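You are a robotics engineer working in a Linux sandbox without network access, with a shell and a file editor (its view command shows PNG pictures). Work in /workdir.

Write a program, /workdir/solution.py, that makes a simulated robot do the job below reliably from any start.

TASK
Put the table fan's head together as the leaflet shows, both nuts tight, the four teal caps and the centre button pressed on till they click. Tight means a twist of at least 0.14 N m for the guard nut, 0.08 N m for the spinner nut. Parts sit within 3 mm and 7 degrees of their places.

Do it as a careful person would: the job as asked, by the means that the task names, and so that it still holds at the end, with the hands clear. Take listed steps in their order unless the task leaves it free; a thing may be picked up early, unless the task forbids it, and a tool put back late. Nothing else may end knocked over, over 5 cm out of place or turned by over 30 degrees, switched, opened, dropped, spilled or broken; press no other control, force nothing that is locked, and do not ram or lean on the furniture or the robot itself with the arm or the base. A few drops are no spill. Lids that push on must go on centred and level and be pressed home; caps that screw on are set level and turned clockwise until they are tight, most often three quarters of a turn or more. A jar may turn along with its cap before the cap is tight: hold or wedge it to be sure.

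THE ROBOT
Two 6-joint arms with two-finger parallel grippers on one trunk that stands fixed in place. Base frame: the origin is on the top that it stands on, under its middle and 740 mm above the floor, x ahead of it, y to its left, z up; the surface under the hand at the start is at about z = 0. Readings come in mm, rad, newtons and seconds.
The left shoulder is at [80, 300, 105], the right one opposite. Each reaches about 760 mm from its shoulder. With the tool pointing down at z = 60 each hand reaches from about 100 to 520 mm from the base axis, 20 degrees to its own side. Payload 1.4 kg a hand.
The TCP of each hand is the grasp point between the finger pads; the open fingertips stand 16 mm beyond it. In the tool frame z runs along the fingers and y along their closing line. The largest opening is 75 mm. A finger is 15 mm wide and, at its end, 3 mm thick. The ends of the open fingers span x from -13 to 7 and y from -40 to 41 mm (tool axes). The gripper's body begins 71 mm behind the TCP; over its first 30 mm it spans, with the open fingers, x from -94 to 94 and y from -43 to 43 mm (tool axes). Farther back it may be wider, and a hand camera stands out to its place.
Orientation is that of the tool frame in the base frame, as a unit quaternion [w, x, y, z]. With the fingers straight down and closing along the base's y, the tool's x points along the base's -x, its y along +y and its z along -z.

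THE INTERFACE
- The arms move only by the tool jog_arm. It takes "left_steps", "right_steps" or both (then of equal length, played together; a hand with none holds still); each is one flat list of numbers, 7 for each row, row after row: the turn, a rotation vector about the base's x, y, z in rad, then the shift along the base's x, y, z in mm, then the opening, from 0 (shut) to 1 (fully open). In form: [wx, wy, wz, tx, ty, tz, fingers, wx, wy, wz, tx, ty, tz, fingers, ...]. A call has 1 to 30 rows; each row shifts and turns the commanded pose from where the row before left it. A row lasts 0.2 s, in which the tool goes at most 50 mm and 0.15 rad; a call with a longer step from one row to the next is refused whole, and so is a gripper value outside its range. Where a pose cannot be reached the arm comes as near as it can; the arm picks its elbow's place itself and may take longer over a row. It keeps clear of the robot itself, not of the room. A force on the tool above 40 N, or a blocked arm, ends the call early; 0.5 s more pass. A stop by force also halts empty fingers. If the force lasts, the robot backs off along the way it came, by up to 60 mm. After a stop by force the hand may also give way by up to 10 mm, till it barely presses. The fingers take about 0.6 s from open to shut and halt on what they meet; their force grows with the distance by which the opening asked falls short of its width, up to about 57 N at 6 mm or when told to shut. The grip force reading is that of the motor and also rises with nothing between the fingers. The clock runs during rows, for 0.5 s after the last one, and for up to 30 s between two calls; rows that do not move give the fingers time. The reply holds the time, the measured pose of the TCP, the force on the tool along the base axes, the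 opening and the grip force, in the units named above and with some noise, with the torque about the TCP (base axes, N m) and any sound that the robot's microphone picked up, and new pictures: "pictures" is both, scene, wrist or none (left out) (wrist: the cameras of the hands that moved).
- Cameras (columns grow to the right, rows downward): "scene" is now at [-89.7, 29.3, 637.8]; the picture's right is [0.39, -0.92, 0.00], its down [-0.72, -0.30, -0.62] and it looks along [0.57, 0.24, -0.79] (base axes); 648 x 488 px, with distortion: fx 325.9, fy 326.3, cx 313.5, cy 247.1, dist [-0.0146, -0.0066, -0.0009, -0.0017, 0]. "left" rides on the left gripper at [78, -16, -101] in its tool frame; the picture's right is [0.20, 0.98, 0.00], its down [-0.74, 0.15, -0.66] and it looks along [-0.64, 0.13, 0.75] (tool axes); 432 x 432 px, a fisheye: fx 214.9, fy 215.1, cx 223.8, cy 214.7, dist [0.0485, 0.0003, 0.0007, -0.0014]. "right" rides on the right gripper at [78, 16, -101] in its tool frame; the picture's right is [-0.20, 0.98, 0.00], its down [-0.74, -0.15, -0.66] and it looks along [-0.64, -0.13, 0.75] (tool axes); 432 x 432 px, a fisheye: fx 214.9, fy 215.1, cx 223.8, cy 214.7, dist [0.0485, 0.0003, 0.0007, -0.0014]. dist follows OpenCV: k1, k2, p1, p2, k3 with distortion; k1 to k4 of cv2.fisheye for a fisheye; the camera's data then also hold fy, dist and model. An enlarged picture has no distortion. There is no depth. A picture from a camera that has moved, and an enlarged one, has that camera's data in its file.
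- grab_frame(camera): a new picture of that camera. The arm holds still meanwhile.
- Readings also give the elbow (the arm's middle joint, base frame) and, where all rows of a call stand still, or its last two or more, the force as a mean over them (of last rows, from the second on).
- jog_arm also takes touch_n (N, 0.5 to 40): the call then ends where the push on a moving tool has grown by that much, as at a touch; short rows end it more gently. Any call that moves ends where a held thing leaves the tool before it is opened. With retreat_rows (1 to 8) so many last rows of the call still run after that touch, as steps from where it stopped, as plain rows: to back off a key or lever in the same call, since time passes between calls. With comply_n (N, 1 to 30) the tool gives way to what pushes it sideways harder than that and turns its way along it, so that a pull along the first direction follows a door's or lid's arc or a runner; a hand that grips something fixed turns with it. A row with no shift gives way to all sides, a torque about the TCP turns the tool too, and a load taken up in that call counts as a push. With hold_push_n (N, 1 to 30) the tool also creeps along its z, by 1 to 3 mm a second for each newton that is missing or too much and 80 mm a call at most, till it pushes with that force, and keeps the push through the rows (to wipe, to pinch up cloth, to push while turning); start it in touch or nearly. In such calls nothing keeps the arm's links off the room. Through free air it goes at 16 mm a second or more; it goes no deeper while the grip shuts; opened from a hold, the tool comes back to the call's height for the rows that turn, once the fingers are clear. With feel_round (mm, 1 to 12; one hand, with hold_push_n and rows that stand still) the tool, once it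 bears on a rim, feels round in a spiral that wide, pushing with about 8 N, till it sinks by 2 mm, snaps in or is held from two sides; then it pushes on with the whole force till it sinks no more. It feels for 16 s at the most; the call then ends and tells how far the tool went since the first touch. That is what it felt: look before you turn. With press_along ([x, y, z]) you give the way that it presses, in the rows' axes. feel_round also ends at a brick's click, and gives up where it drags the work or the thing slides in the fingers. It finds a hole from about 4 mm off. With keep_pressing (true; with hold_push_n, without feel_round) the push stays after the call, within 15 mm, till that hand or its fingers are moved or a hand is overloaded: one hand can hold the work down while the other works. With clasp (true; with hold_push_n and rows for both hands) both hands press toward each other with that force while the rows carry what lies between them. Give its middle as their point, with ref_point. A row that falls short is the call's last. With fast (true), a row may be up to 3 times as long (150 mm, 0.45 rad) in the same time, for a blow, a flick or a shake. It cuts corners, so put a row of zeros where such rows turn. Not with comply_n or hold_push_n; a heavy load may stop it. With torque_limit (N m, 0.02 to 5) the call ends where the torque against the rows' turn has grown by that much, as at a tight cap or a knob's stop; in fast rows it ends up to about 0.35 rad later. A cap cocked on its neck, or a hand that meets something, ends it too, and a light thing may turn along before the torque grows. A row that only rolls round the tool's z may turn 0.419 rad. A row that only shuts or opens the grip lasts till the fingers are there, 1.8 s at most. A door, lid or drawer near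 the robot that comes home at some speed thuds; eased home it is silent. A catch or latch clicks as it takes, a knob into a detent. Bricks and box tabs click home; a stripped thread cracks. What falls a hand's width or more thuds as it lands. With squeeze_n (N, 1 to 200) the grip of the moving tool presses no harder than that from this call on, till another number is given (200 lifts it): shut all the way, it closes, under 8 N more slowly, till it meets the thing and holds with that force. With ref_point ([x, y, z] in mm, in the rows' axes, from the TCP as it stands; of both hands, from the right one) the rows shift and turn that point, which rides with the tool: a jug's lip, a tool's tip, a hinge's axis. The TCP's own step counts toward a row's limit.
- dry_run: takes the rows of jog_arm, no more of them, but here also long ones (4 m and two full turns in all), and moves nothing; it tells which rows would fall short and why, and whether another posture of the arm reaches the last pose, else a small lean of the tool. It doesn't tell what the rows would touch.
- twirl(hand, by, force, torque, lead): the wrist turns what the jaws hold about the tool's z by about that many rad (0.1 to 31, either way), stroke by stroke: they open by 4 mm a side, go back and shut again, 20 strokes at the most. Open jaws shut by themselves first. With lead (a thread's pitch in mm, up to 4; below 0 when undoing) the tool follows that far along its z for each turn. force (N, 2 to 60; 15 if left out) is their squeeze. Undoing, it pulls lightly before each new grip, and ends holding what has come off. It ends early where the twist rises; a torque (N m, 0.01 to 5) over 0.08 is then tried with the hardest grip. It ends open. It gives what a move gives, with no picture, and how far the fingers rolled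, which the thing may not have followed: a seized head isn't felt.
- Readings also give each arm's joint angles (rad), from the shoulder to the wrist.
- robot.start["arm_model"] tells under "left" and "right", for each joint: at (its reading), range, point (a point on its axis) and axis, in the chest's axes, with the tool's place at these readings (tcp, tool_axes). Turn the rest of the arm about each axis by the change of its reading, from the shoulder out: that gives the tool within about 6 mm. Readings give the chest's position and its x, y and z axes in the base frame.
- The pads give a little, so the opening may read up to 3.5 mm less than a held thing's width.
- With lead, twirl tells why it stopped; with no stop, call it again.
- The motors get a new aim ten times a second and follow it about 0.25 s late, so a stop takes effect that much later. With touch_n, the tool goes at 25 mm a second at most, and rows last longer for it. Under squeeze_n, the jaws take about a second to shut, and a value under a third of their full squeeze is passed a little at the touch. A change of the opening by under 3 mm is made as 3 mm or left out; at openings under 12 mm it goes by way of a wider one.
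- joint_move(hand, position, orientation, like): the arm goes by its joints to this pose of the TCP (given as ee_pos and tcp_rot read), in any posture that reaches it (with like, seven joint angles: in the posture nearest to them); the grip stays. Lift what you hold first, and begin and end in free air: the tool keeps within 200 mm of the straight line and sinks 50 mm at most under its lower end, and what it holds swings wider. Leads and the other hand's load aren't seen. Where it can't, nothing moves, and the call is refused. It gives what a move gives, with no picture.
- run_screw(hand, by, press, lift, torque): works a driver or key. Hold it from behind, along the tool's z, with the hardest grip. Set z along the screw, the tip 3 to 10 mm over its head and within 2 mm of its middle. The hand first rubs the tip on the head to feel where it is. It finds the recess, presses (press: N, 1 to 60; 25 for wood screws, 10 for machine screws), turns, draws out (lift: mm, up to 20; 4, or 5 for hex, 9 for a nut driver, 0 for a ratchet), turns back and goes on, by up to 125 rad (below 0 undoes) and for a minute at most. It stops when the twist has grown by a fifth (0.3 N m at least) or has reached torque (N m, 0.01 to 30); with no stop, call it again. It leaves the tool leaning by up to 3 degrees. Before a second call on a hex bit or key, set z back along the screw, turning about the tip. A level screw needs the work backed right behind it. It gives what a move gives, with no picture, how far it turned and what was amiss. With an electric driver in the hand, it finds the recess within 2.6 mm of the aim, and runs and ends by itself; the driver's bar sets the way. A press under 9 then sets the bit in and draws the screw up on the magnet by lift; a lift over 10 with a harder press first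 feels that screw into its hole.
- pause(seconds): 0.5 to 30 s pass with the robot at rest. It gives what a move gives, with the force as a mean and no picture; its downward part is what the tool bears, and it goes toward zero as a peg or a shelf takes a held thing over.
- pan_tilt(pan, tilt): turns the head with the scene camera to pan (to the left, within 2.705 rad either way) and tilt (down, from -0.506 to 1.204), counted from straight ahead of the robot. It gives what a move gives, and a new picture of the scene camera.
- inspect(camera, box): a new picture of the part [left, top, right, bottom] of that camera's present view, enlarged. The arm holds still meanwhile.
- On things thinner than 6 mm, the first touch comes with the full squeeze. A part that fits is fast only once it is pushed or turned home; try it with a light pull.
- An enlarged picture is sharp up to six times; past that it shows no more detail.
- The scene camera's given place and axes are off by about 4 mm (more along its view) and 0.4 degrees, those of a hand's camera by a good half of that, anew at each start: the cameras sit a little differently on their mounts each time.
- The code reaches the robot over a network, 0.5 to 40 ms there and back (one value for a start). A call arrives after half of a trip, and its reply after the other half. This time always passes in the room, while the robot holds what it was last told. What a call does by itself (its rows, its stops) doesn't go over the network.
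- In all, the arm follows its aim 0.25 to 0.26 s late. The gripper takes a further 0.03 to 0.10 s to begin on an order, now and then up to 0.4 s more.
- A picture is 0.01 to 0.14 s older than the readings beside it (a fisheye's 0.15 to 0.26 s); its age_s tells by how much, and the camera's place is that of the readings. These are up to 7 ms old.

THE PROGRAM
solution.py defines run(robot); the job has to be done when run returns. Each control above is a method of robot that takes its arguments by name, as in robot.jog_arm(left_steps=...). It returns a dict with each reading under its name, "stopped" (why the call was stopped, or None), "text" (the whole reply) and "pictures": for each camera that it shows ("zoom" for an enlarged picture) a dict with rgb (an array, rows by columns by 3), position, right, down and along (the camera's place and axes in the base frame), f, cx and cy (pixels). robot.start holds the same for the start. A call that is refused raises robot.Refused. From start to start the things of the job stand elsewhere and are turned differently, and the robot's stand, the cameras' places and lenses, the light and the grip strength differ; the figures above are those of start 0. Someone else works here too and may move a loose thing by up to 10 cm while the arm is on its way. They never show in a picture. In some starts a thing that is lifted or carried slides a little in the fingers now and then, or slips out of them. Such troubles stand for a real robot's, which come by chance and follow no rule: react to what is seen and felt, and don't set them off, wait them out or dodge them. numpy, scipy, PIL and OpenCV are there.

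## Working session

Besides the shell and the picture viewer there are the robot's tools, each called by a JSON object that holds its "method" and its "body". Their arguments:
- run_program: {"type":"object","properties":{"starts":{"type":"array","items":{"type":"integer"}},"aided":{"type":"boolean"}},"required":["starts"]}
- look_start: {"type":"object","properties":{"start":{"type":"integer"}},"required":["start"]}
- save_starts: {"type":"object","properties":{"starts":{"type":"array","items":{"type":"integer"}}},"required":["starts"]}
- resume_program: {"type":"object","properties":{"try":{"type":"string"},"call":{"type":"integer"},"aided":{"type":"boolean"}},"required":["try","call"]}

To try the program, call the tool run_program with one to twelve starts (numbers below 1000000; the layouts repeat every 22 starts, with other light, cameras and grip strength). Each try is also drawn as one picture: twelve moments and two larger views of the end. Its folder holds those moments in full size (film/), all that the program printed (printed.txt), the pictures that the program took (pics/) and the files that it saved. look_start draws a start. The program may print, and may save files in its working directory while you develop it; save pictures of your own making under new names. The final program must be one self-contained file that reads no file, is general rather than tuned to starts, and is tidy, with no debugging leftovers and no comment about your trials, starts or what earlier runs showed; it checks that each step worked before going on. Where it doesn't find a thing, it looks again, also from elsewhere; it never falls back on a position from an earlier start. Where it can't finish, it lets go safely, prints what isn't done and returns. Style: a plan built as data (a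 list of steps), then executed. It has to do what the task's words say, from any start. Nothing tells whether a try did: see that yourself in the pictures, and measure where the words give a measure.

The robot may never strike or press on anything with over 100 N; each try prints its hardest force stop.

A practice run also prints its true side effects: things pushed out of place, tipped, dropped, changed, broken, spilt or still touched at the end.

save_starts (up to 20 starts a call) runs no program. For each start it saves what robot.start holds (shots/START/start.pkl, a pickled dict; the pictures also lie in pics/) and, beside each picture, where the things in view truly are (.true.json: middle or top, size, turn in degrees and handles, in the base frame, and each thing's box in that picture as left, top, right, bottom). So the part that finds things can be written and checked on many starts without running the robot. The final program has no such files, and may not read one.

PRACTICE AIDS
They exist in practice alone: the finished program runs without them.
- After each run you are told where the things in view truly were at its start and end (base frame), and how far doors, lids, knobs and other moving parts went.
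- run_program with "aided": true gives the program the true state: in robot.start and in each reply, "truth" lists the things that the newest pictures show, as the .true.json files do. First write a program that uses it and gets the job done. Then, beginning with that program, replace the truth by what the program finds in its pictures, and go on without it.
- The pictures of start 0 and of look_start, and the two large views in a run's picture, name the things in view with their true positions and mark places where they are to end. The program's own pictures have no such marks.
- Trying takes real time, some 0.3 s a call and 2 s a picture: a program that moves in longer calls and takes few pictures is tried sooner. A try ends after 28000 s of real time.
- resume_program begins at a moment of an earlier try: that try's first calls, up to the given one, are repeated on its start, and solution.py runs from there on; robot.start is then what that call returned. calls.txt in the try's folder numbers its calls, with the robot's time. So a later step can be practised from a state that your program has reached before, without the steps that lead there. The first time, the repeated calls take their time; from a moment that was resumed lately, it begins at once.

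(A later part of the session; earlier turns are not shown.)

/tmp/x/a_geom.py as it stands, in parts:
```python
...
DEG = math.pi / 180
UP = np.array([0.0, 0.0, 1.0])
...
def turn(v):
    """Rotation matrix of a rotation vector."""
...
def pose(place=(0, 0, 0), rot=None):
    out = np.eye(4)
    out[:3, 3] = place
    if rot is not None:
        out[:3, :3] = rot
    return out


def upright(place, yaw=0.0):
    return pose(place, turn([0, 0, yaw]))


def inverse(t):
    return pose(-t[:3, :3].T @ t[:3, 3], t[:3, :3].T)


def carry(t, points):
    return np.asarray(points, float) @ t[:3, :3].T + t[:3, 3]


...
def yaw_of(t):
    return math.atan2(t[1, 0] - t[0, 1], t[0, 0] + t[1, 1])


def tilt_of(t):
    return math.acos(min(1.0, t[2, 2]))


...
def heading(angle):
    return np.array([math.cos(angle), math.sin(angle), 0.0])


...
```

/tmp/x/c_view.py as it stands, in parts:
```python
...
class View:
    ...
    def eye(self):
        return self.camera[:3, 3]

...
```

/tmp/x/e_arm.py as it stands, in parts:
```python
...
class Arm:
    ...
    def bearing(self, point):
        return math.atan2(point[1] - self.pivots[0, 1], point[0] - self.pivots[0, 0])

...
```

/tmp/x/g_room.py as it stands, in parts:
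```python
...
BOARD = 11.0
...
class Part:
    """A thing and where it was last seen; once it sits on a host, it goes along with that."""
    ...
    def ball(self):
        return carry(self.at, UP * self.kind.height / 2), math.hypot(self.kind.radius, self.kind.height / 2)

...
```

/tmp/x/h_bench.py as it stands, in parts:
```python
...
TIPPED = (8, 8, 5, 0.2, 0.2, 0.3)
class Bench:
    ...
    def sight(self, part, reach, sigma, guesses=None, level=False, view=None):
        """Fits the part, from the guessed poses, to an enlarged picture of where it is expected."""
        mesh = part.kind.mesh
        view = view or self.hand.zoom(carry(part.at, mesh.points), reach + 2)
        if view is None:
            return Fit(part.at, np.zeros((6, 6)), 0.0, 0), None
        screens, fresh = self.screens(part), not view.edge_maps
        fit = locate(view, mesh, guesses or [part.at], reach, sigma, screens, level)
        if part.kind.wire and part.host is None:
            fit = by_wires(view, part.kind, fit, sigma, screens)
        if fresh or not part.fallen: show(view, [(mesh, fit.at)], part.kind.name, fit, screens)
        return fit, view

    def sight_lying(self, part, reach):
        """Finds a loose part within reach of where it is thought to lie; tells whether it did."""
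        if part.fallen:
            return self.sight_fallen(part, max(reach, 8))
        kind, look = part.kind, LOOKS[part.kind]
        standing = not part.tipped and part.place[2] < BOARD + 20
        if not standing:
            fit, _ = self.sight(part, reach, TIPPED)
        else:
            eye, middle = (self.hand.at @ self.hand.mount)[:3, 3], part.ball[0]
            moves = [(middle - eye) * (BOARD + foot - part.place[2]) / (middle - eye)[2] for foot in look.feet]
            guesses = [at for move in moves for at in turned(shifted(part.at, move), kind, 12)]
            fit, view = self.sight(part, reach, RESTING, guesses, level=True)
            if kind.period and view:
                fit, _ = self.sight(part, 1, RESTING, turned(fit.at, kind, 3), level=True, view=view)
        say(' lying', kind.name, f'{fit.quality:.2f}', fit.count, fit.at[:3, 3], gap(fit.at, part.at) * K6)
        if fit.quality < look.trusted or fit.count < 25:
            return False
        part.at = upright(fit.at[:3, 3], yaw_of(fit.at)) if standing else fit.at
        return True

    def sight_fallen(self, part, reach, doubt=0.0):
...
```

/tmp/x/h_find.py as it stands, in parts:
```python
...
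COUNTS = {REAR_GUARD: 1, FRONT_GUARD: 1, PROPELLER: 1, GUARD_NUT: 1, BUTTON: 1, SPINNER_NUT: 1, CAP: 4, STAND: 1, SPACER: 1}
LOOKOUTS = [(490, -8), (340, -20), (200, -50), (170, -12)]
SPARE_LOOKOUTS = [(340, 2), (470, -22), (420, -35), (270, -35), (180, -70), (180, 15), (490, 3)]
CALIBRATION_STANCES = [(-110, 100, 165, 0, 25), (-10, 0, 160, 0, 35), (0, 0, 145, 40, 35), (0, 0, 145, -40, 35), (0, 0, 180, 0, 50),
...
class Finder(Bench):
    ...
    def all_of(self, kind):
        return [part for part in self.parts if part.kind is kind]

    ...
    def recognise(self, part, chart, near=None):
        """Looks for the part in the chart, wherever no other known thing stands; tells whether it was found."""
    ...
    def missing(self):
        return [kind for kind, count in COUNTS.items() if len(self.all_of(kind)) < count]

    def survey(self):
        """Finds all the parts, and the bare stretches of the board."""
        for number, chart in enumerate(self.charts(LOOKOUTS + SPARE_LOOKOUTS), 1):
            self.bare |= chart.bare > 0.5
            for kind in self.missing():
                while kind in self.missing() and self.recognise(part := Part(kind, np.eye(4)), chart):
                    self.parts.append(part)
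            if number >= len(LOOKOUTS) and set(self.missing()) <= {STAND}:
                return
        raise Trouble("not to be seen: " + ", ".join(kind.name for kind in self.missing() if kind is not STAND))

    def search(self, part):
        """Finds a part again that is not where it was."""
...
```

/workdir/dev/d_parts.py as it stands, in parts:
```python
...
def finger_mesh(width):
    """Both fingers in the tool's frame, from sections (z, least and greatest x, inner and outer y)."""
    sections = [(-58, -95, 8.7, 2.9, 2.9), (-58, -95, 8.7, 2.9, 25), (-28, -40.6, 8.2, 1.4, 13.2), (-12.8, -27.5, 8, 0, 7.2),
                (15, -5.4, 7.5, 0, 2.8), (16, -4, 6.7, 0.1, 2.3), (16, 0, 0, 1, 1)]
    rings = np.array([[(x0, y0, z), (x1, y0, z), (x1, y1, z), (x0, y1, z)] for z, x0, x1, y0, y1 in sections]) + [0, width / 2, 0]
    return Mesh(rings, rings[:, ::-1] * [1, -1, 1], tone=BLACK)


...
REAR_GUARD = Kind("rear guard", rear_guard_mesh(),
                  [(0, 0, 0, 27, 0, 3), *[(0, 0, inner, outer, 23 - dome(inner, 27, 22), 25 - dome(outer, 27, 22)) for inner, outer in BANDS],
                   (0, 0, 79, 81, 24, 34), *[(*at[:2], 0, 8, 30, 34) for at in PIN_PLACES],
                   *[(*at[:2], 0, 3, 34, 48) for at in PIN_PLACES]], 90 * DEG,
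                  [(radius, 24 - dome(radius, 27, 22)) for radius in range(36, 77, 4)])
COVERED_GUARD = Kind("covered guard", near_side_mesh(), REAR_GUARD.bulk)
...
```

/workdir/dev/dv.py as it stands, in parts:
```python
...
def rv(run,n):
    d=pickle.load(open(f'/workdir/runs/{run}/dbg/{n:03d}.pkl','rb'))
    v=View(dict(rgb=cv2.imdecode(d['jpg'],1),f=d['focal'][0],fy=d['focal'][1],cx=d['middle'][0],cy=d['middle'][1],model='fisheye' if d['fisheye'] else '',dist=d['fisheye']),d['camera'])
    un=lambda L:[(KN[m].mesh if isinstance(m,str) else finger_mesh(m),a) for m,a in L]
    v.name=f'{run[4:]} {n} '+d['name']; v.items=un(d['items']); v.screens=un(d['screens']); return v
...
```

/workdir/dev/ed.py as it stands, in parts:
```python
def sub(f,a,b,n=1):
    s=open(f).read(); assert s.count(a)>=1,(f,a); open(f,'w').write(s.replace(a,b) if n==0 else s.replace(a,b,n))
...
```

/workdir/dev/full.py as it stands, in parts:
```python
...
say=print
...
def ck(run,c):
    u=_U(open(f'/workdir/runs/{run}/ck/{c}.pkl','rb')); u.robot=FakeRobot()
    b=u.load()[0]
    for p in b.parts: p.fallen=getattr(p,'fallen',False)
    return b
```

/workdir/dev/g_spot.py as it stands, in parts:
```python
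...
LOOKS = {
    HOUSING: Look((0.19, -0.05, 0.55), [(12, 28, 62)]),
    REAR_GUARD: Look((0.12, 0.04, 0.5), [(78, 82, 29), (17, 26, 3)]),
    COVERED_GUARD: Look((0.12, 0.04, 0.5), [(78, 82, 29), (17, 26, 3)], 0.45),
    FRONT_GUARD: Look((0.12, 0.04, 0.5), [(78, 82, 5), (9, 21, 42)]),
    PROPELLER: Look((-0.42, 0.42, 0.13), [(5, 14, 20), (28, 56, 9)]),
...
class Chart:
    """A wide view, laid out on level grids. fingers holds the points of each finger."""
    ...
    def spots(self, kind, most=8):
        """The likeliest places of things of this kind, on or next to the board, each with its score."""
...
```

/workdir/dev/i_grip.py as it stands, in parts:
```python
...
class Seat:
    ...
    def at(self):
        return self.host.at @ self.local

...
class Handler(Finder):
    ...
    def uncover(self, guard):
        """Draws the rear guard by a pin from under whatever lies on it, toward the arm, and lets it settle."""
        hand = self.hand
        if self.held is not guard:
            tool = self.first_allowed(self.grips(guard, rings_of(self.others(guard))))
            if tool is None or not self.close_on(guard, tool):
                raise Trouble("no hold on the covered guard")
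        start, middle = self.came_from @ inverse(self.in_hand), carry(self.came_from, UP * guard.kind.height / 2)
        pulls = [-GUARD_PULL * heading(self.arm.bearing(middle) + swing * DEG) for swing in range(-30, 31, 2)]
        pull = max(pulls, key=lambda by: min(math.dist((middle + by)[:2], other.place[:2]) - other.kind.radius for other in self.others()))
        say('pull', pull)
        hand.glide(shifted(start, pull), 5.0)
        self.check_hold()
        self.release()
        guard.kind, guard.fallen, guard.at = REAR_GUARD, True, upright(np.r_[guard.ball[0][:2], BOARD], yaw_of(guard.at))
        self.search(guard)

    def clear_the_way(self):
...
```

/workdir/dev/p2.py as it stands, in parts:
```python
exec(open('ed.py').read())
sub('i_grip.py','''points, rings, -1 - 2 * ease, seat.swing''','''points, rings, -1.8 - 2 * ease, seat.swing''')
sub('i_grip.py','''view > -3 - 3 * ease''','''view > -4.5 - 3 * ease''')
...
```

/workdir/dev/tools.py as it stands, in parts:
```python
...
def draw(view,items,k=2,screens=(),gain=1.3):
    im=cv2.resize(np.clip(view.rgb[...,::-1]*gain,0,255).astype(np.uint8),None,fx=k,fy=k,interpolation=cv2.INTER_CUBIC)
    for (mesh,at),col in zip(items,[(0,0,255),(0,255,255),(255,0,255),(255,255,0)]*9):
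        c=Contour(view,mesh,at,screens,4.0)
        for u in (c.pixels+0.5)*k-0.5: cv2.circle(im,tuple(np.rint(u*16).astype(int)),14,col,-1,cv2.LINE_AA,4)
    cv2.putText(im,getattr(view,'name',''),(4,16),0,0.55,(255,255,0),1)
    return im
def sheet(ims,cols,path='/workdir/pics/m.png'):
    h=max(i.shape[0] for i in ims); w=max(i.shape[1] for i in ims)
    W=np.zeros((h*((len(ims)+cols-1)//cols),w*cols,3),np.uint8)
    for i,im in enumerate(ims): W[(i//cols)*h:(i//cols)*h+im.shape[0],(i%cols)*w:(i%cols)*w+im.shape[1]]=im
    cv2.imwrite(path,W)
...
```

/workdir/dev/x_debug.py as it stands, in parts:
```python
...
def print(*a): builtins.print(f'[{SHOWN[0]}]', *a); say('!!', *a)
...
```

```bash
cd /workdir/dev; cat c_view.py g_room.py
```

```text
# ---------------------------------------------------------------- pictures

class View:
    """A picture with its lens and the camera's pose."""

    def __init__(self, picture, camera):
        self.rgb, self.camera = np.asarray(picture["rgb"]), camera
        self.focal = np.array([picture["f"], picture.get("fy", picture["f"])], float)
        self.middle = np.array([picture["cx"], picture["cy"]], float)
        self.fisheye = list(picture["dist"]) if picture.get("model") == "fisheye" else None
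        self.size = np.array(self.rgb.shape[1::-1])
        self._slopes, self.edge_maps = None, {}

    @property
    def eye(self):
        return self.camera[:3, 3]

    def pixels(self, points):
        local = (np.asarray(points, float) - self.eye) @ self.camera[:3, :3]
        flat, depth = local[..., :2], local[..., 2:]
        if self.fisheye is None:
            return self.middle + self.focal * flat / np.maximum(depth, 1e-3)
        off = np.maximum(np.linalg.norm(flat, axis=-1, keepdims=True), 1e-9)
        return self.middle + self.focal * flat / off * self._bent(np.minimum(np.arctan2(off, depth), 1.6))

    def _bent(self, angle):
        return angle * (1 + sum(k * angle ** (2 * i + 2) for i, k in enumerate(self.fisheye)))

    def rays(self, pixels):
        flat = (np.asarray(pixels, float) - self.middle) / self.focal
        off = np.maximum(np.linalg.norm(flat, axis=-1, keepdims=True), 1e-9)
        table = np.linspace(0, 1.6, 400)
        angle = np.arctan(off) if self.fisheye is None else np.interp(off, self._bent(table), table)
        return np.concatenate([flat / off * np.sin(angle), np.cos(angle)], -1) @ self.camera[:3, :3].T

    def on_level(self, pixels, z):
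        ray = self.rays(pixels)
        return self.eye + ray * (z - self.eye[2]) / np.minimum(ray[..., 2:], -1e-3)

    def shows(self, pixels, border=3):
        inside = ((pixels >= border) & (pixels <= self.size - 1 - border)).all(-1)
        if self.fisheye is not None:
            inside &= np.linalg.norm(pixels - self.middle, axis=-1) < 1.08 * self.focal[0]
        return inside

    def scale(self, point):
        """Pixels per mm at the point."""
        ray = point - self.eye
        a = np.cross(ray, self.camera[:3, 1])
        b = np.cross(ray, a)
        u = self.pixels([point, point + a / np.linalg.norm(a), point + b / np.linalg.norm(b)])
        return math.sqrt(abs(np.linalg.det(u[1:] - u[0])))

    @property
    def slopes(self):
        """Slopes of the colours along the columns and the rows, and a gain that lifts those in dark places."""
        if self._slopes is None:
            level = cv2.GaussianBlur(self.rgb.astype(np.float32), (0, 0), 0.9)
            light = cv2.GaussianBlur(level.mean(2), (0, 0), 2.0) + 6
            gain = 25 / (light * np.percentile(light, 60))
            self._slopes = [cv2.Sobel(level, cv2.CV_32F, *order, ksize=3) / 8 for order in ((1, 0), (0, 1))] + [gain]
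        return self._slopes


def sample(image, pixels):
    pixels = np.asarray(pixels, np.float32)
    return cv2.remap(image, pixels[..., 0], pixels[..., 1], cv2.INTER_LINEAR)


class Contour:
    """The visible edges of a posed mesh in a view, as samples with their normals in the picture."""

    def __init__(self, view, mesh, at, screens=(), pitch=5.0):
        eye = carry(inverse(at), view.eye)
        middle = mesh.points.mean(0)
        spacing = pitch / view.scale(carry(at, middle)) / np.linalg.norm(middle - eye)
        ends, share, out = mesh.contour(eye, spacing)
        a, b = mesh.points[ends[:, 0]], mesh.points[ends[:, 1]]
        local = a + (b - a) * share[:, None]
        world = carry(at, local)
        pixels = view.pixels(world)
        keep = view.shows(pixels)
        keep[keep] = ~mesh.hides(eye, local[keep])
        for other, there in screens:
            back = inverse(there)
            keep[keep] = ~other.hides(carry(back, view.eye), carry(back, world[keep]), -1.0)
        along = view.pixels(carry(at, local + (b - a) * 0.01)) - pixels
        along /= np.maximum(np.linalg.norm(along, axis=1, keepdims=True), 1e-12)
        normals = along @ [[0, 1], [-1, 0]]
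        outward = np.sign(((view.pixels(carry(at, local + out * 0.01)) - pixels) * normals).sum(1))
        self.ends, self.share, self.local, self.pixels = ends[keep], share[keep], local[keep], pixels[keep]
        self.normals = (normals * np.where(outward < 0, -1, 1)[:, None])[keep]
        self.outline, self.tone = (out.any(1) & mesh.tone.any())[keep], mesh.tone

    def __len__(self):
        return len(self.pixels)


def edge_strength(across, along):
    """How clear an edge is, 0 to 1, from the squared slopes across and along it."""
    power = np.maximum(across - 2.5 * along, 0)
    return power / (power + 0.06)


def nearest_edges(view, contour, reach):
    """For each sample the offset along its normal to the likeliest edge, and how clear that is."""
    offsets = np.arange(-reach - 0.5, reach + 0.6, 0.5)
    n = contour.normals[:, None]
    spots = contour.pixels[:, None] + n * offsets[:, None]
    gx, gy, gain = (sample(slope, spots) for slope in view.slopes)
    change = gx * n[..., :1] + gy * n[..., 1:]
    across = (change ** 2).sum(-1)
    along = ((gy * n[..., :1] - gx * n[..., 1:]) ** 2).sum(-1)
    peak = (across[:, 1:-1] >= across[:, :-2]) & (across[:, 1:-1] > across[:, 2:])
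    fitting = np.where(contour.outline[:, None] & (change @ contour.tone > 0), 0.3, 1.0)
    clear = (edge_strength(across * gain, along * gain) * fitting)[:, 1:-1] * peak
    best = np.argmax(clear * np.exp(-(offsets[1:-1] / reach) ** 2), 1)
    row = np.arange(len(best))
    before, top, after = (np.sqrt(across[row, best + k]) for k in range(3))
    fine = np.clip(0.5 * (before - after) / np.minimum(before - 2 * top + after, -1e-9), -0.5, 0.5)
    return offsets[best + 1] + 0.5 * fine, clear[row, best]


def best_shift(view, contour, reach):
    """The shift of the contour in the picture, within reach, that lays it on the most edges, and its score."""
    step = max(1, int(round(reach / 14)))
    span, margin = int(reach // step), 14 * step + 8
    key = (step, tuple(contour.tone))
    if key not in view.edge_maps:
        gx, gy, gain = view.slopes
        xx, xy, yy = ((a * b).sum(-1) * gain for a, b in ((gx, gx), (gx, gy), (gy, gy)))
        tx, ty = gx @ contour.tone, gy @ contour.tone
        maps = {}
        for kind in range(12):
            c, s = math.cos(kind * math.pi / 12), math.sin(kind * math.pi / 12)
            across = c * c * xx + 2 * c * s * xy + s * s * yy
            clear = edge_strength(across, xx + yy - across)
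            rising = c * tx + s * ty > 0
            for name, share in (((kind, False), 1.0), ((kind, True), 1 - 0.7 * rising), ((kind + 12, True), 0.3 + 0.7 * rising)):
                wide = cv2.dilate((clear * share).astype(np.float32), np.ones((step | 1, step | 1), np.uint8))
                maps[name] = np.pad(cv2.GaussianBlur(wide, (0, 0), 0.6 * step), margin)
            maps[kind + 12, False] = maps[kind, False]
        view.edge_maps[key] = maps
    kinds = np.rint(np.arctan2(contour.normals[:, 1], contour.normals[:, 0]) * 12 / math.pi).astype(int) % 24
    corners = np.rint(contour.pixels).astype(int) + margin - span * step
    wide = 2 * span * step + 1
    score = np.zeros((2 * span + 1,) * 2, np.float32)
    for kind, outline, (x, y) in zip(kinds, contour.outline, corners):
        score += view.edge_maps[key][kind, bool(outline)][y:y + wide:step, x:x + wide:step]
    y, x = np.unravel_index(np.argmax(score), score.shape)
    return np.array([x - span, y - span]) * step, score[y, x] / (len(contour) + 10)


class Fit:
    """A pose found in pictures: its information matrix and the share of the contour that lies on edges."""

    def __init__(self, at, information, quality, count):
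        self.at, self.information, self.quality, self.count = at, information, quality, count


def refine(views, mesh, at, prior, sigma, screens=(), reaches=(6, 4, 2.5, 2)):
    """Lays the mesh on the edges of the views; sigma says how far the pose may lie from the prior one."""
    stiff = np.diag(1 / np.asarray(sigma, float) ** 2)
    information, quality, count = np.zeros((6, 6)), 0.0, 0
    for reach in reaches:
        found = []
        for view in views:
            contour = Contour(view, mesh, at, screens)
            if len(contour) > 3:
                offset, clear = nearest_edges(view, contour, reach)
                found.append((view, contour, (contour.pixels * contour.normals).sum(1) + offset, clear))
        if not found:
            break
        clear = np.concatenate([f[3] for f in found])

        def misses(t):
            return np.concatenate([(v.pixels(carry(t, c.local)) * c.normals).sum(1) - aim for v, c, aim, _ in found])

        miss = misses(at)
        tiny = np.diag([1e-2] * 3 + [1e-4] * 3)
        slope = np.stack([(misses(nudged(at, d)) - miss) / d.max() for d in tiny], 1)
        for width in (1.0, 0.7, 0.5, 0.4):
            weight = clear / (1 + (miss / (width * reach)) ** 2) ** 2
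            information = slope.T @ (slope * weight[:, None]) / 4
            step = np.linalg.solve(information + stiff, stiff @ gap(prior, at) - slope.T @ (weight * miss) / 4)
            at = nudged(at, step)
            miss = misses(at)
        quality, count = float(np.mean((clear > 0.25) & (np.abs(miss) < 1.2))), len(miss)
    return Fit(at, information, quality, count)


def slide(view, mesh, at, reach, screens, level):
    """The pose moved across the view, by up to reach pixels, onto the most edges, and its score."""
    contour = Contour(view, mesh, at, screens, 7.0)
    if len(contour) < 8:
        return at, 0.0
    shift, score = best_shift(view, contour, reach)
    point = carry(at, contour.local.mean(0))
    pixel = view.pixels(point) + shift
    if level:
        return shifted(at, view.on_level(pixel, point[2]) - point), score
    ray = (point - view.eye) / np.linalg.norm(point - view.eye)
    swing = turn(np.cross(ray, view.rays(pixel)))
    return pose(view.eye - swing @ view.eye, swing) @ at, score


def locate(view, mesh, guesses, reach, sigma, screens=(), level=False, keep=3):
    """Finds the mesh within reach (mm) of one of the guessed poses; with level, it slides at the guess's height."""
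    span = int(np.clip(reach * view.scale(carry(guesses[0], mesh.points.mean(0))), 3, 110))
    starts = []
    for guess in guesses:
        at, score = slide(view, mesh, guess, span, screens, level)
        if span > 24:
            at, score = slide(view, mesh, at, 22, screens, level)
        starts.append((score, at, guess))
    starts.sort(key=lambda start: -start[0])
    fits = [refine([view], mesh, at, guess, sigma, screens, (8, 6, 4, 3, 2)) for _, at, guess in starts[:keep]]
    return max(fits, key=lambda fit: fit.quality)



def by_wires(view, kind, fit, sigma, screens, wires=28, steps=48):
    """The fit of a guard, turned to where its wires show as light lines."""
    pitch = 2 * math.pi / wires
    circle = np.array([heading(angle) for angle in np.arange(wires * steps) * pitch / steps])
    pixels = view.pixels(carry(fit.at, [radius * circle + height * UP for radius, height in kind.wire]))
    white = sample(cv2.GaussianBlur(view.rgb.min(2).astype(np.float32), (0, 0), 0.8), pixels)
    ridge = white - np.maximum(np.roll(white, steps // 4, 1), np.roll(white, -steps // 4, 1))
    score = (np.clip(ridge, -40, 40) * view.shows(pixels)).reshape(-1, steps).mean(0)
    score = sum(np.roll(score, k) * (4 - abs(k)) / 16 for k in range(-3, 4))
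    if score.max() - np.median(score) < 4.5:
        return fit
    starts = [fit.at @ upright((0, 0, 0), (np.argmax(score) / steps - 0.5 + k) * pitch) for k in (0, -1, 1)]
    fits = [refine([view], kind.mesh, at, at, (*sigma[:5], 0.002), screens, (6, 4, 3, 2)) for at in starts]
    return max(fits, key=lambda found: found.quality + 0.02 * (found is fits[0]))


# ---------------------------------------------------------------- room for the hand

BOARD = 11.0
TIP, PAD = np.array([7.5, 0.0, 16.0]), np.array([1.5, 0.0, 13.5])
OWN_SIDE = -60.0
OTHER_SIDE = np.array([(x, OWN_SIDE - 130, 0, 130, 0, 300) for x in range(380, 800, 50)], float)
SHOULDER = np.array([(60, 300, 0, 58, 0, 150)], float)


class Part:
    """A thing and where it was last seen; once it sits on a host, it goes along with that."""

    def __init__(self, kind, local, host=None):
        self.kind, self.local, self.host, self.fallen = kind, local, host, False

    @property
    def at(self):
        return self.host.at @ self.local if self.host else self.local

    @at.setter
    def at(self, there):
        self.local, self.host = there, None

    @property
    def tipped(self):
        return tilt_of(self.at) > 10 * DEG

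    @property
    def place(self):
        return self.at[:3, 3]

    @property
    def screen(self):
        return self.kind.mesh, self.at

    @property
    def ball(self):
        return carry(self.at, UP * self.kind.height / 2), math.hypot(self.kind.radius, self.kind.height / 2)

    def rings(self):
        if self.tipped:
            points, middle = carry(self.at, self.kind.mesh.points), self.ball[0][:2]
            return np.array([(*middle, 0, np.linalg.norm(points[:, :2] - middle, axis=1).max(), 0, points[:, 2].max())])
        rings = self.kind.bulk.copy()
        feet = carry(self.at, rings[:, [0, 1, 4]])
        rings[:, 5] += feet[:, 2] - rings[:, 4]
        rings[:, [0, 1, 4]] = feet
        return rings


def lying(kind, middle, axes):
    """The pose of a thing with these axes that lies on the board under the point."""
    at = pose(middle, axes) @ pose(-UP * kind.height / 2)
    return shifted(at, (BOARD - carry(at, kind.mesh.points)[:, 2].min()) * UP)


def rings_of(parts):
    return np.vstack([part.rings() for part in parts] + [OTHER_SIDE, SHOULDER])


def clearance(points, rings, enough=30.0):
    """The least distance from the points to the rings, up to enough; it is below 0 inside them."""
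    low, high = points.min(0) - enough, points.max(0) + enough
    rings = rings[(rings[:, :2] + rings[:, 3:4] > low[:2]).all(1) & (rings[:, :2] - rings[:, 3:4] < high[:2]).all(1) & (rings[:, 5] > low[2])]
    points = points[points[:, 2] < rings[:, 5].max(initial=-1e3) + enough]
    if not len(points):
        return enough
    off = np.hypot(points[:, :1] - rings[:, 0], points[:, 1:2] - rings[:, 1])
    beside = np.maximum(np.where(rings[:, 2] > 0, rings[:, 2], -1e3) - off, off - rings[:, 3])
    above = np.maximum(rings[:, 4] - points[:, 2:], points[:, 2:] - rings[:, 5])
    return min(enough, np.where((beside > 0) & (above > 0), np.hypot(beside, above), np.maximum(beside, above)).min())


def strewn(corners, pitch):
    """Points over a quad, at most pitch apart."""
    a, b, c, d = corners
    u, v = (np.linspace(0, 1, 2 + int(max(np.linalg.norm(p), np.linalg.norm(q)) / pitch))
            for p, q in ((b - a, c - d), (d - a, c - b)))
    u, v = (grid.reshape(-1, 1) for grid in np.meshgrid(u, v))
    return (a * (1 - u) + b * u) * (1 - v) + (d * (1 - u) + c * u) * v


def skin(mesh, pitch):
    points = np.vstack([strewn(corners, pitch) for corners in mesh.points[mesh.quads]])
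    return points[np.unique(np.rint(points * 2 / pitch), axis=0, return_index=True)[1]]


def block(low, high):
    (x0, y0, z0), (x1, y1, z1) = low, high
    outline = np.array([(x0, y0), (x1, y0), (x1, y1), (x0, y1)], float)
    middle = np.tile(outline.mean(0), (4, 1))
    return [np.c_[ring, np.full(4, z)] for ring, z in ((middle, z0), (outline, z0), (outline, z1), (middle, z1))]


class HandBulk:
    """Points over the hand, in the tool's frame."""

    def __init__(self):
        camera = [carry(pose((84, -18, -110), turn([0, -42 * DEG, 0])), ring) for ring in block((-13, -14, -13), (13, 14, 13))]
        body = Mesh(block((-95, -45, -95), (10, 45, -62)), lathe([(30, -150), (30, -95)], 12, (-44, 0)),
                    lathe([(0, -215), (45, -215), (45, -150)], 12, (-44, 0)), block((-16, -22, -128), (70, 4, -108)), camera)
        self.body, self.fingers = skin(body, 14.0), skin(finger_mesh(0.02), 7.0)

    def points(self, opening):
        return np.vstack([self.body, self.fingers + np.sign(self.fingers[:, 1:2]) * [0, opening / 2, 0]])


def gripping(point, azimuth, lean, by=TIP):
    """The tool's pose with the lowest corners of its fingertips, or their pads, to both sides of the point."""
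    axes = leaning(azimuth, lean)
    return pose(point - axes @ by, axes)


def stance_of(tool):
    """The azimuth and the lean of a tool."""
    azimuth = math.atan2(-tool[0, 1], tool[1, 1])
    return azimuth, math.atan2(tool[:3, 2] @ heading(azimuth), -tool[2, 2])
```

```bash
cd /workdir/dev; grep -n "spot rear\|lookout\|lying rear" ../runs/055_start20/log.txt | head -40; cat dv.py | head -40; cat tools.py | head -30
```

```text
15:[14] spot rear guard 0.35 [824.00 78.00 11.00]
16:[16]  lying rear guard 0.17 676 [800.95 78.46 9.62] [-23.05 0.46 -1.38 0.24 -0.57 26.03]
49:[44] spot rear guard 0.33 [632.00 402.00 11.00]
50:[46]  lying rear guard 0.14 720 [654.26 406.67 13.60] [22.26 4.67 2.60 0.19 -0.18 13.35]
51:[48] spot rear guard 0.33 [508.00 408.00 11.00]
52:[50]  lying rear guard 0.17 578 [539.35 444.43 16.46] [31.35 36.43 5.46 -0.77 0.03 1.64]
53:[50] spot rear guard 0.30 [460.00 408.00 11.00]
54:[52]  lying rear guard 0.17 572 [517.30 442.62 18.43] [57.30 34.62 7.43 -0.85 -0.10 1.38]
57:[56] spot rear guard 0.39 [824.00 78.00 11.00]
58:[58]  lying rear guard 0.18 696 [795.67 80.05 10.24] [-28.33 2.05 -0.76 -0.14 -1.07 43.51]
59:[63] spot rear guard 0.32 [632.00 402.00 11.00]
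60:[65]  lying rear guard 0.16 687 [656.30 405.54 13.11] [24.30 3.54 2.11 -0.02 0.85 21.25]
61:[67] spot rear guard 0.35 [504.00 408.00 11.00]
62:[69]  lying rear guard 0.16 591 [536.68 441.88 16.02] [32.68 33.88 5.02 -0.93 0.43 10.54]
63:[69] spot rear guard 0.31 [558.00 408.00 11.00]
64:[71]  lying rear guard 0.11 645 [552.77 423.06 10.64] [-5.23 15.06 -0.36 -0.20 0.63 34.18]
65:[71] spot rear guard 0.30 [456.00 408.00 11.00]
66:[73]  lying rear guard 0.13 599 [502.60 441.86 17.55] [46.60 33.86 6.55 -0.55 -0.16 17.76]
69:[77] spot rear guard 0.38 [824.00 76.00 11.00]
70:[79]  lying rear guard 0.16 694 [795.85 78.82 10.25] [-28.15 2.82 -0.75 -0.21 -0.53 41.95]
71:[84] spot rear guard 0.32 [632.00 402.00 11.00]
72:[86]  lying rear guard 0.16 686 [657.93 406.67 13.06] [25.93 4.67 2.06 0.03 0.82 21.00]
73:[88] spot rear guard 0.34 [504.00 410.00 11.00]
74:[90]  lying rear guard 0.12 598 [538.27 434.20 15.61] [34.27 24.20 4.61 -0.47 0.31 32.59]
75:[90] spot rear guard 0.31 [558.00 410.00 11.00]
76:[92]  lying rear guard 0.10 710 [556.36 408.72 10.37] [-1.64 -1.28 -0.63 -0.37 0.23 -3.58]
77:[92] spot rear guard 0.30 [456.00 410.00 11.00]
78:[94]  lying rear guard 0.13 595 [503.94 445.24 17.74] [47.94 35.24 6.74 -0.64 -0.16 16.96]
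81:[98] spot rear guard 0.38 [824.00 76.00 11.00]
82:[100]  lying rear guard 0.19 695 [795.97 78.63 10.28] [-28.03 2.63 -0.72 0.17 -1.21 26.86]
83:[105] spot rear guard 0.33 [630.00 402.00 11.00]
84:[107]  lying rear guard 0.14 721 [654.14 397.80 13.05] [24.14 -4.20 2.05 -0.30 -0.19 7.73]
85:[109] spot rear guard 0.34 [508.00 410.00 11.00]
86:[111]  lying rear guard 0.14 564 [542.12 443.95 15.87] [34.12 33.95 4.87 -0.79 1.20 45.45]
87:[111] spot rear guard 0.31 [460.00 408.00 11.00]
88:[113]  lying rear guard 0.11 609 [509.49 422.75 16.20] [49.49 14.75 5.20 -0.21 0.23 18.19]
89:[113] spot rear guard 0.30 [558.00 410.00 11.00]
90:[115]  lying rear guard 0.15 697 [567.57 408.83 11.36] [9.57 -1.17 0.36 -0.08 0.92 -14.85]
93:[119] spot rear guard 0.41 [824.00 78.00 11.00]
94:[121]  lying rear guard 0.18 681 [799.08 79.69 9.94] [-24.92 1.69 -1.06 0.56 -0.49 22.79]
# usage: dv.py run cols scale numbers...   (a-b ranges allowed; run:number for others)
exec(open('/workdir/dev/tools.py').read())
KN={k.name:k for k in list(globals().values()) if isinstance(k,Kind)}
def rv(run,n):
    d=pickle.load(open(f'/workdir/runs/{run}/dbg/{n:03d}.pkl','rb'))
    v=View(dict(rgb=cv2.imdecode(d['jpg'],1),f=d['focal'][0],fy=d['focal'][1],cx=d['middle'][0],cy=d['middle'][1],model='fisheye' if d['fisheye'] else '',dist=d['fisheye']),d['camera'])
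    un=lambda L:[(KN[m].mesh if isinstance(m,str) else finger_mesh(m),a) for m,a in L]
    v.name=f'{run[4:]} {n} '+d['name']; v.items=un(d['items']); v.screens=un(d['screens']); return v
if __name__=='__main__':
    run,cols,k=sys.argv[1],int(sys.argv[2]),float(sys.argv[3]); ims=[]
    for a in sys.argv[4:]:
        if ':' in a: run,a=a.split(':')
        a=[int(x) for x in a.split('-')]
        for n in range(a[0],a[-1]+1):
            v=rv(run,n); ims.append(draw(v,v.items,k*432/max(v.size),v.screens))
    sheet(ims,cols)
import sys,json,glob,pickle,os
def _load(*names):
    for n in names: exec(compile(open(f'/workdir/dev/{n}.py').read(),n+'.py','exec'),globals())
_load('a_geom','b_mesh','c_view','d_parts','e_arm','f_hand')
np.set_printoptions(precision=2,suppress=True,linewidth=170)
def load_view(path):
    c=json.load(open(path[:-4]+'.json')); c['rgb']=cv2.imread(path)[...,::-1].copy()
    R=Rotation.from_matrix(np.array([c['right'],c['down'],c['along']]).T).as_matrix()
    v=View(c,pose(c['position'],R)); v.name=os.path.basename(path)[:-4]; return v
def draw(view,items,k=2,screens=(),gain=1.3):
    im=cv2.resize(np.clip(view.rgb[...,::-1]*gain,0,255).astype(np.uint8),None,fx=k,fy=k,interpolation=cv2.INTER_CUBIC)
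    for (mesh,at),col in zip(items,[(0,0,255),(0,255,255),(255,0,255),(255,255,0)]*9):
        c=Contour(view,mesh,at,screens,4.0)
        for u in (c.pixels+0.5)*k-0.5: cv2.circle(im,tuple(np.rint(u*16).astype(int)),14,col,-1,cv2.LINE_AA,4)
    cv2.putText(im,getattr(view,'name',''),(4,16),0,0.55,(255,255,0),1)
    return im
def sheet(ims,cols,path='/workdir/pics/m.png'):
    h=max(i.shape[0] for i in ims); w=max(i.shape[1] for i in ims)
    W=np.zeros((h*((len(ims)+cols-1)//cols),w*cols,3),np.uint8)
    for i,im in enumerate(ims): W[(i//cols)*h:(i//cols)*h+im.shape[0],(i%cols)*w:(i%cols)*w+im.shape[1]]=im
    cv2.imwrite(path,W)
def dimfit(views,ats,build,P,free,reaches=(8,6,4,3,2,2),sig=None):
    """joint fit of per-view poses and shape parameters"""
    P=dict(P); ats=list(ats); P0=dict(P); nf=len(free)
    for reach in reaches:
        mesh=build(P); F=[]
        for v,at in zip(views,ats):
            c=Contour(v,mesh,at,(),3.0); off,cl=nearest_edges(v,c,reach); F.append((c,(c.pixels*c.normals).sum(1)+off,cl))
        def miss(mesh,ats):
            out=[]
```

```bash
cd /workdir/dev; cat ../runs/063_start20/log.txt | cut -c1-200 | head -70; ls ../shots | head -50
```

```text
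[0] pull [-140.76 64.91 -0.00]
[1]  held 0.64 [1.27 -0.09 0.25 -0.06 -0.48 0.18] 4.6
[1]  open t106 tip [571.91 195.16 84.65] az-17.3 lean56.6 w27.6 g0.0 F [-0.29 -0.41 -0.26] M [-0.01 -0.01 0.02]
[2] spot rear guard 0.51 [638.01 146.75 11.00]
[3]  lying rear guard 0.39 505 [637.24 144.66 22.76] [-0.77 -2.09 11.76 14.81 14.82 20.26]
[3] spot rear guard 0.38 [620.00 144.00 11.00]
[4]  lying rear guard 0.26 577 [608.84 144.96 31.30] [-11.16 0.96 20.30 14.98 3.99 39.73]
[4] spot rear guard 0.59 [798.00 72.00 11.00]
[5]  lying rear guard 0.12 512 [771.18 101.44 5.16] [-26.82 29.44 -5.84 -11.08 4.83 -41.66]
[6] spot rear guard 0.51 [638.01 146.75 11.00]
[7]  lying rear guard 0.38 313 [625.99 128.96 18.24] [-12.03 -17.79 7.24 11.53 15.22 -39.80]
[7] spot rear guard 0.41 [618.00 142.00 11.00]
[8]  lying rear guard 0.37 366 [616.94 148.70 27.49] [-1.06 6.70 16.49 14.27 4.97 52.57]
[8] spot rear guard 0.31 [664.00 156.00 11.00]
[9]  lying rear guard 0.26 465 [670.93 130.99 7.60] [6.93 -25.01 -3.40 4.94 16.56 -55.10]
[10] spot rear guard 0.51 [638.01 146.75 11.00]
[11]  lying rear guard 0.39 460 [646.69 147.94 17.87] [8.67 1.19 6.87 13.41 15.75 18.67]
[11] spot rear guard 0.40 [612.00 136.00 11.00]
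[12]  lying rear guard 0.26 490 [613.34 140.92 25.30] [1.34 4.92 14.30 12.41 7.17 -3.25]
[12] spot rear guard 0.35 [636.00 178.00 11.00]
[13]  lying rear guard 0.29 379 [636.90 159.57 16.97] [0.90 -18.43 5.97 11.74 17.83 12.67]
[14] spot rear guard 0.51 [638.01 146.75 11.00]
[15]  lying rear guard 0.29 452 [661.98 113.82 1.35] [23.97 -32.94 -9.65 4.16 14.50 -58.33]
[15] spot rear guard 0.40 [622.00 146.00 11.00]
[16]  lying rear guard 0.34 439 [621.12 134.17 26.11] [-0.88 -11.83 15.11 19.56 7.68 34.61]
[16] spot rear guard 0.59 [800.00 72.00 11.00]
[17]  lying rear guard 0.11 592 [769.72 101.79 3.61] [-30.28 29.79 -7.39 12.31 5.76 -43.89]
[18] spot rear guard 0.51 [638.01 146.75 11.00]
[19]  lying rear guard 0.39 66 [667.36 131.51 14.49] [29.35 -15.25 3.49 20.25 3.74 19.56]
[20] spot rear guard 0.51 [638.01 146.75 11.00]
[21]  lying rear guard 0.35 400 [667.69 133.41 13.31] [29.67 -13.35 2.31 16.75 20.93 13.99]
[22] spot rear guard 0.51 [638.01 146.75 11.00]
[23]  lying rear guard 0.51 71 [629.31 137.12 9.89] [-8.71 -9.64 -1.11 -3.93 13.77 -35.67]
[23] aside guard nut [469.83 190.25 11.69] [472.00 270.00 11.00]
[23] way merit 34.9 [-44.98 30.00] elbow 1.78 [469.83 190.25 15.19]
[25]  lying guard nut 0.59 369 [470.58 191.32 11.06] [0.75 1.08 -0.63 -0.12 0.13 0.23]
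[27]  lying guard nut 0.54 495 [470.85 191.38 10.60] [0.27 0.06 -0.46 -0.26 0.11 -0.19]
[27]  down t151 tip [471.43 191.26 14.75] az-44.9 lean30.2 w52.9 g0.2 F [0.00 -0.70 0.50] M [-0.01 0.02 -0.01]
[27]  shut t152 tip [471.10 191.59 13.98] az-44.9 lean30.1 w38.4 g26.2 F [-0.39 0.04 0.71] M [0.02 0.04 0.00]
[28]  held 0.53 [0.87 -0.36 0.44 -0.35 -0.56 0.29] 38.4
[28] bring [-4.15 29.48] [0.07 0.30 1.90 0.42 1.54 -0.00]
[29]  held 0.47 [1.08 0.34 -0.55 0.14 -0.23 0.41] 38.4
[29]  put t162 tip [468.56 269.12 14.27] az-4.8 lean29.2 w38.4 g26.5 F [0.00 0.00 2.80] M [0.08 -0.04 -0.01]
[29]  open t163 tip [467.34 269.63 12.31] az-4.8 lean28.7 w52.4 g0.1 F [-0.24 -0.21 0.33] M [-0.01 -0.02 0.01]
[31]  lying guard nut 0.60 441 [469.34 269.21 12.72] [-1.09 -0.22 1.96 -0.07 -0.80 -0.69]
[31] aside cap [416.12 162.04 11.79] [370.00 162.00 11.00]
[31] way merit 36.0 [-21.17 33.00] elbow 2.09 [416.12 162.04 21.19]
[32]  lying cap 0.95 172 [416.91 162.57 11.88] [0.79 0.53 0.10 -0.02 -0.15 0.00]
[33]  lying cap 0.96 207 [417.46 163.60 11.71] [0.55 1.03 -0.17 0.07 -0.06 1.18]
[33]  down t177 tip [417.56 163.43 20.79] az-21.2 lean33.1 w24.8 g0.1 F [-0.50 0.00 0.20] M [-0.01 -0.01 0.02]
[33]  shut t179 tip [417.69 163.25 20.48] az-21.2 lean33.3 w13.8 g20.6 F [0.02 0.02 0.79] M [0.02 0.02 0.04]
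[34]  held 0.92 [-0.29 -0.58 0.21 -1.22 0.28 0.07] 13.8
[34] bring [-23.99 33.11] [0.43 -0.01 2.26 0.31 1.56 -0.00]
[35]  held 0.94 [-0.20 0.09 0.13 -0.03 -0.01 -0.27] 13.8
[35]  put t187 tip [370.72 162.10 20.45] az-23.9 lean33.3 w13.8 g21.3 F [-0.70 0.00 1.50] M [-0.02 0.07 -0.02]
[35]  open t188 tip [370.81 162.41 20.46] az-23.9 lean33.3 w20.9 g0.1 F [-0.28 0.08 0.73] M [-0.06 0.03 0.04]
[36]  lying cap 0.95 206 [370.20 161.59 13.65] [0.14 -0.57 1.64 0.04 0.04 0.13]
[36] == put the rear guard on call 223 t189 wall127 cpu20
[36] way merit 32.9 [-1.99 33.00] elbow 0.88 [624.30 226.63 49.76]
[37]  lying rear guard 0.23 473 [636.82 137.28 12.87] [7.52 0.17 2.98 -1.13 -1.61 0.57]
[38] spot rear guard 0.51 [629.31 137.12 11.00]
[39]  lying rear guard 0.19 443 [636.69 173.69 14.67] [7.38 36.57 3.67 -13.86 17.25 -14.98]
[39] spot rear guard 0.38 [622.00 144.00 11.00]
[40]  lying rear guard 0.23 578 [612.28 143.90 28.15] [-9.72 -0.10 17.15 14.33 2.78 44.73]
[40] spot rear guard 0.32 [670.00 140.00 11.00]
[41]  lying rear guard 0.24 481 [675.19 135.77 2.53] [5.19 -4.23 -8.47 7.04 23.88 -30.04]
[42] spot rear guard 0.51 [629.31 137.12 11.00]
[43]  lying rear guard 0.42 261 [641.53 146.97 20.06] [12.22 9.86 9.06 6.99 18.19 -20.91]
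[43] spot rear guard 0.39 [610.00 138.00 11.00]
[44]  lying rear guard 0.39 300 [622.56 129.59 21.73] [12.56 -8.41 10.73 18.94 7.29 26.25]
0
1
10
11
12
13
14
15
16
17
18
19
2
20
21
3
4
42
5
6
64
7
8
9
```

```bash
cd /workdir/dev; grep -h "lying rear" ../runs/063_start20/log.txt | tail -8 | cut -c1-150; python - <<'E'
import glob,re,collections
D=collections.defaultdict(list)
for f in glob.glob('/workdir/runs/0[45]*/log.txt'):
    for l in open(f):
        m=re.search(r'lying ([a-z ]+) (\d\.\d\d) (\d+)',l)
        if m and float(m[2])>0.45: D[m[1]].append(int(m[3]))
for k,v in D.items(): print(k,len(v),sorted(v)[:12])
E
```

```text
[44]  lying rear guard 0.39 300 [622.56 129.59 21.73] [12.56 -8.41 10.73 18.94 7.29 26.25]
[45]  lying rear guard 0.29 436 [675.63 134.60 3.58] [15.63 -25.40 -7.42 15.58 18.86 17.74]
[47]  lying rear guard 0.42 442 [648.78 147.66 17.95] [19.47 10.55 6.95 14.38 15.59 17.80]
[48]  lying rear guard 0.24 508 [614.75 142.41 26.44] [-1.25 4.41 15.44 12.53 7.42 -0.05]
[49]  lying rear guard 0.27 436 [640.31 161.97 15.01] [2.31 -20.03 4.01 7.18 8.02 12.31]
[51]  lying rear guard 0.67 457 [628.48 146.10 24.94] [-0.83 8.98 13.94 12.98 12.80 10.44]
[52]  lying rear guard 0.67 488 [628.11 144.46 24.91] [-0.37 -1.64 -0.03 -0.09 0.09 -0.07]
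[53]  lying rear guard 0.63 528 [628.02 144.34 25.04] [-0.09 -0.13 0.13 0.02 0.03 -0.00]
rear guard 223 [264, 267, 269, 270, 271, 271, 272, 274, 274, 276, 276, 278]
propeller 198 [166, 168, 169, 238, 239, 243, 244, 245, 247, 247, 247, 248]
guard nut 348 [328, 333, 353, 353, 353, 354, 355, 356, 356, 358, 358, 358]
spacer 178 [129, 130, 131, 132, 132, 132, 132, 132, 132, 133, 133, 133]
spinner nut 242 [185, 187, 189, 192, 198, 201, 213, 219, 222, 224, 227, 229]
cap 744 [98, 106, 108, 108, 108, 109, 109, 109, 109, 109, 110, 110]
front guard 178 [256, 268, 323, 324, 328, 328, 329, 329, 332, 332, 333, 334]
button 176 [107, 110, 203, 206, 207, 207, 207, 209, 211, 212, 212, 212]
ring stand 61 [105, 108, 111, 128, 129, 130, 143, 144, 144, 150, 151, 155]
```

```bash
cd /workdir/dev; python - <<'E'
exec(open('ed.py').read())
sub('h_bench.py',"""        if fit.quality < look.trusted or fit.count < 25:
            return False
        part.at = upright(fit.at[:3, 3], yaw_of(fit.at)) if standing else fit.at
        return True
""","""        if fit.quality < look.trusted or fit.count < 25 + kind.radius:
            return False
        part.at = upright(fit.at[:3, 3], yaw_of(fit.at)) if standing else fit.at
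        return True

    def sight_covered(self, guard):
        \"\"\"Finds the rear guard about its place, tipped away from the arm by what lies on its far side; tells whether it did.\"\"\"
        away, view, fits = self.arm.bearing(guard.place), None, []
        foot = guard.place - 50 * heading(away)
        guard.at = upright(foot + 25 * UP, away + 135 * DEG)
        for tilt, swing in itertools.product((12, 18, 24), range(-30, 31, 15)):
            tipped = pose(foot + 0.8 * tilt * UP, turn(heading(away + (swing + 90) * DEG) * tilt * DEG))
            guesses = [tipped @ upright((0, 0, 0), away + angle * DEG) for angle in range(95, 176, 10)]
            fit, view = self.sight(guard, 45, (15, 15, 8, 0.15, 0.15, 0.2), guesses, level=True, view=view)
            fits.append(fit)
        fits.sort(key=lambda found: -found.quality)
        fit, _ = self.sight(guard, 5, TIPPED, [found.at for found in fits[:3]], view=view)
        say(' covered', [f'{f.quality:.2f}' for f in fits], f'{fit.quality:.2f}', fit.count, fit.at[:3, 3], tilt_of(fit.at) / DEG, yaw_of(fit.at) / DEG)
        guard.at = fit.at
        return fit.quality > LOOKS[guard.kind].trusted + 0.07 and fit.count > 25 + guard.kind.radius
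""")
sub('h_bench.py',"""        kind, look = part.kind, LOOKS[part.kind]
        standing""","""        if part.kind is COVERED_GUARD and not part.tipped:
            return self.sight_covered(part)
        kind, look = part.kind, LOOKS[part.kind]
        standing""")
sub('h_bench.py',"if fresh or not part.fallen: show","if fresh or not (part.fallen or part.kind is COVERED_GUARD and reach > 40): show")
sub('h_find.py',"""        return [kind for kind, count in COUNTS.items() if len(self.all_of(kind)) < count]
""","""        found = [REAR_GUARD if part.kind is COVERED_GUARD else part.kind for part in self.parts]
        return [kind for kind, count in COUNTS.items() if found.count(kind) < count]
""")
sub('h_find.py',"""            if number >= len(LOOKOUTS) and set""","""            if number > len(LOOKOUTS) and REAR_GUARD in self.missing() and self.recognise(part := Part(COVERED_GUARD, np.eye(4)), chart):
                self.parts.append(part)
            if number >= len(LOOKOUTS) and set""")
sub('h_find.py',"SPARE_LOOKOUTS = [(340, 2), (470, -22), (420, -35), (270, -35), (180, -70), (180, 15), (490, 3)]","SPARE_LOOKOUTS = [(340, 2), (490, 3), (490, -15), (470, -22), (420, -35), (270, -35), (180, -70), (180, 15)]")
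sub('i_grip.py',"""        guard.kind, guard.fallen, guard.at = REAR_GUARD, True, upright(np.r_[guard.ball[0][:2], BOARD], yaw_of(guard.at))
        self.search(guard)
""","""        guard.kind, guard.fallen = REAR_GUARD, True
        if not self.sight_lying(guard, 12):
            self.search(guard)
""")
E
cat > w11.py <<'E'
exec(open('/workdir/dev/full.py').read())
exec(open('/workdir/dev/dv.py').read().split("if __name__")[0].split('\n',2)[2])
import time
b=ck('055_start20',113)
ims=[]
for n,spot in ((15,(824,78)),(57,(824,78)),(78,(824,76)),(45,(632,402)),(49,(508,408)),(70,(558,408))):
    v=rv('055_start20',n); t0=time.time()
    b.hand.zoom=lambda *a,**k: v
    b.screens=lambda part: []
    g=Part(COVERED_GUARD,pose(np.r_[spot,11.]))
    print(n,b.sight_lying(g,20),time.time()-t0)
    ims.append(draw(v,[(g.kind.mesh,g.at)],450/max(v.size),gain=0.9))
sheet(ims,3)
for n in range(1,122):
    v=rv('055_start20',n)
    if 'lookout' in v.name:
        c=Chart(v,np.array([carry(v.camera@inverse(b.hand.mount),finger_mesh(0.5).points)]).reshape(2,-1,3))
        print(v.name,[(round(s,2),p[:2]) for s,p in c.spots(COVERED_GUARD)])
E
python w11.py
```

```text
 covered ['0.64', '0.61', '0.54', '0.53', '0.42', '0.41', '0.36', '0.31', '0.31', '0.30', '0.29', '0.29', '0.27', '0.26', '0.21'] 0.64 598 [764.06  86.11  24.22] 18.20638025582623 100.7688328781807
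15 True 1.9159784317016602
 covered ['0.63', '0.62', '0.51', '0.42', '0.42', '0.41', '0.40', '0.31', '0.30', '0.29', '0.29', '0.29', '0.28', '0.25', '0.22'] 0.62 597 [764.52  87.08  23.77] 18.259206806738735 100.88368291124722
57 True 2.046797513961792
 covered ['0.64', '0.62', '0.51', '0.50', '0.44', '0.44', '0.38', '0.30', '0.28', '0.28', '0.28', '0.28', '0.27', '0.27', '0.23'] 0.64 592 [764.33  86.44  24.15] 18.16338619318099 100.78267390049824
78 True 2.0714237689971924
 covered ['0.21', '0.16', '0.14', '0.13', '0.10', '0.10', '0.10', '0.10', '0.10', '0.10', '0.10', '0.09', '0.09', '0.09', '0.07'] 0.22 403 [626.45 425.17  59.24] 25.89412614903826 157.27926495515035
45 False 1.8989250659942627
 covered ['0.21', '0.21', '0.21', '0.20', '0.17', '0.17', '0.16', '0.13', '0.13', '0.13', '0.12', '0.12', '0.12', '0.12', '0.11'] 0.23 296 [504.94 419.03  56.34] 27.43564180066668 113.7098436619202
49 False 1.783491849899292
 covered ['0.48', '0.37', '0.26', '0.26', '0.25', '0.24', '0.22', '0.21', '0.21', '0.20', '0.20', '0.19', '0.19', '0.18', '0.16'] 0.41 234 [548.6  459.73  48.57] 28.75563787217232 134.4118795981453
70 False 1.8284912109375
start20 1 lookout 300 -15 [(0.4, array([250.,  82.])), (0.33, array([352., 396.]))]
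start20 14 lookout 490 -8 [(0.35, array([824.,  78.]))]
start20 27 lookout 340 -20 []
start20 39 lookout 200 -50 [(0.36, array([252.,  90.]))]
start20 42 lookout 170 -12 [(0.32, array([252.,  94.]))]
start20 43 lookout 340 2 []
start20 44 lookout 470 -22 [(0.3, array([632., 402.]))]
start20 47 lookout 420 -35 []
start20 48 lookout 270 -35 [(0.37, array([250.,  86.])), (0.31, array([506., 406.]))]
start20 53 lookout 180 -70 [(0.33, array([242.,  88.])), (0.3, array([290.,  72.]))]
start20 54 lookout 180 15 []
start20 55 lookout 490 3 []
start20 56 lookout 490 -8 [(0.38, array([824.,  78.]))]
start20 59 lookout 340 -20 []
start20 60 lookout 200 -50 [(0.35, array([244.,  88.]))]
start20 61 lookout 170 -12 [(0.32, array([252.,  94.]))]
start20 62 lookout 340 2 []
start20 63 lookout 470 -22 []
start20 66 lookout 420 -35 []
start20 67 lookout 270 -35 [(0.38, array([248.,  86.])), (0.33, array([504., 408.])), (0.3, array([560., 408.]))]
start20 74 lookout 180 -70 [(0.33, array([242.,  88.])), (0.31, array([292.,  76.]))]
start20 75 lookout 180 15 []
start20 76 lookout 490 3 []
start20 77 lookout 490 -8 [(0.38, array([824.,  76.]))]
start20 80 lookout 340 -20 []
start20 81 lookout 200 -50 [(0.35, array([244.,  88.]))]
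start20 82 lookout 170 -12 [(0.31, array([252.,  94.]))]
start20 83 lookout 340 2 []
start20 84 lookout 470 -22 []
start20 87 lookout 420 -35 []
start20 88 lookout 270 -35 [(0.38, array([248.,  88.])), (0.32, array([502., 408.]))]
start20 95 lookout 180 -70 [(0.33, array([242.,  88.]))]
start20 96 lookout 180 15 []
start20 97 lookout 490 3 []
start20 98 lookout 490 -8 [(0.37, array([824.,  76.]))]
start20 101 lookout 340 -20 []
start20 102 lookout 200 -50 [(0.36, array([252.,  90.]))]
start20 103 lookout 170 -12 [(0.32, array([252.,  94.]))]
start20 104 lookout 340 2 []
start20 105 lookout 470 -22 [(0.31, array([630., 402.]))]
start20 108 lookout 420 -35 []
start20 109 lookout 270 -35 [(0.38, array([248.,  88.])), (0.32, array([508., 408.]))]
start20 116 lookout 180 -70 [(0.32, array([242.,  88.])), (0.31, array([306.,  36.]))]
start20 117 lookout 180 15 []
start20 118 lookout 490 3 []
start20 119 lookout 490 -8 [(0.41, array([824.,  78.]))]
```

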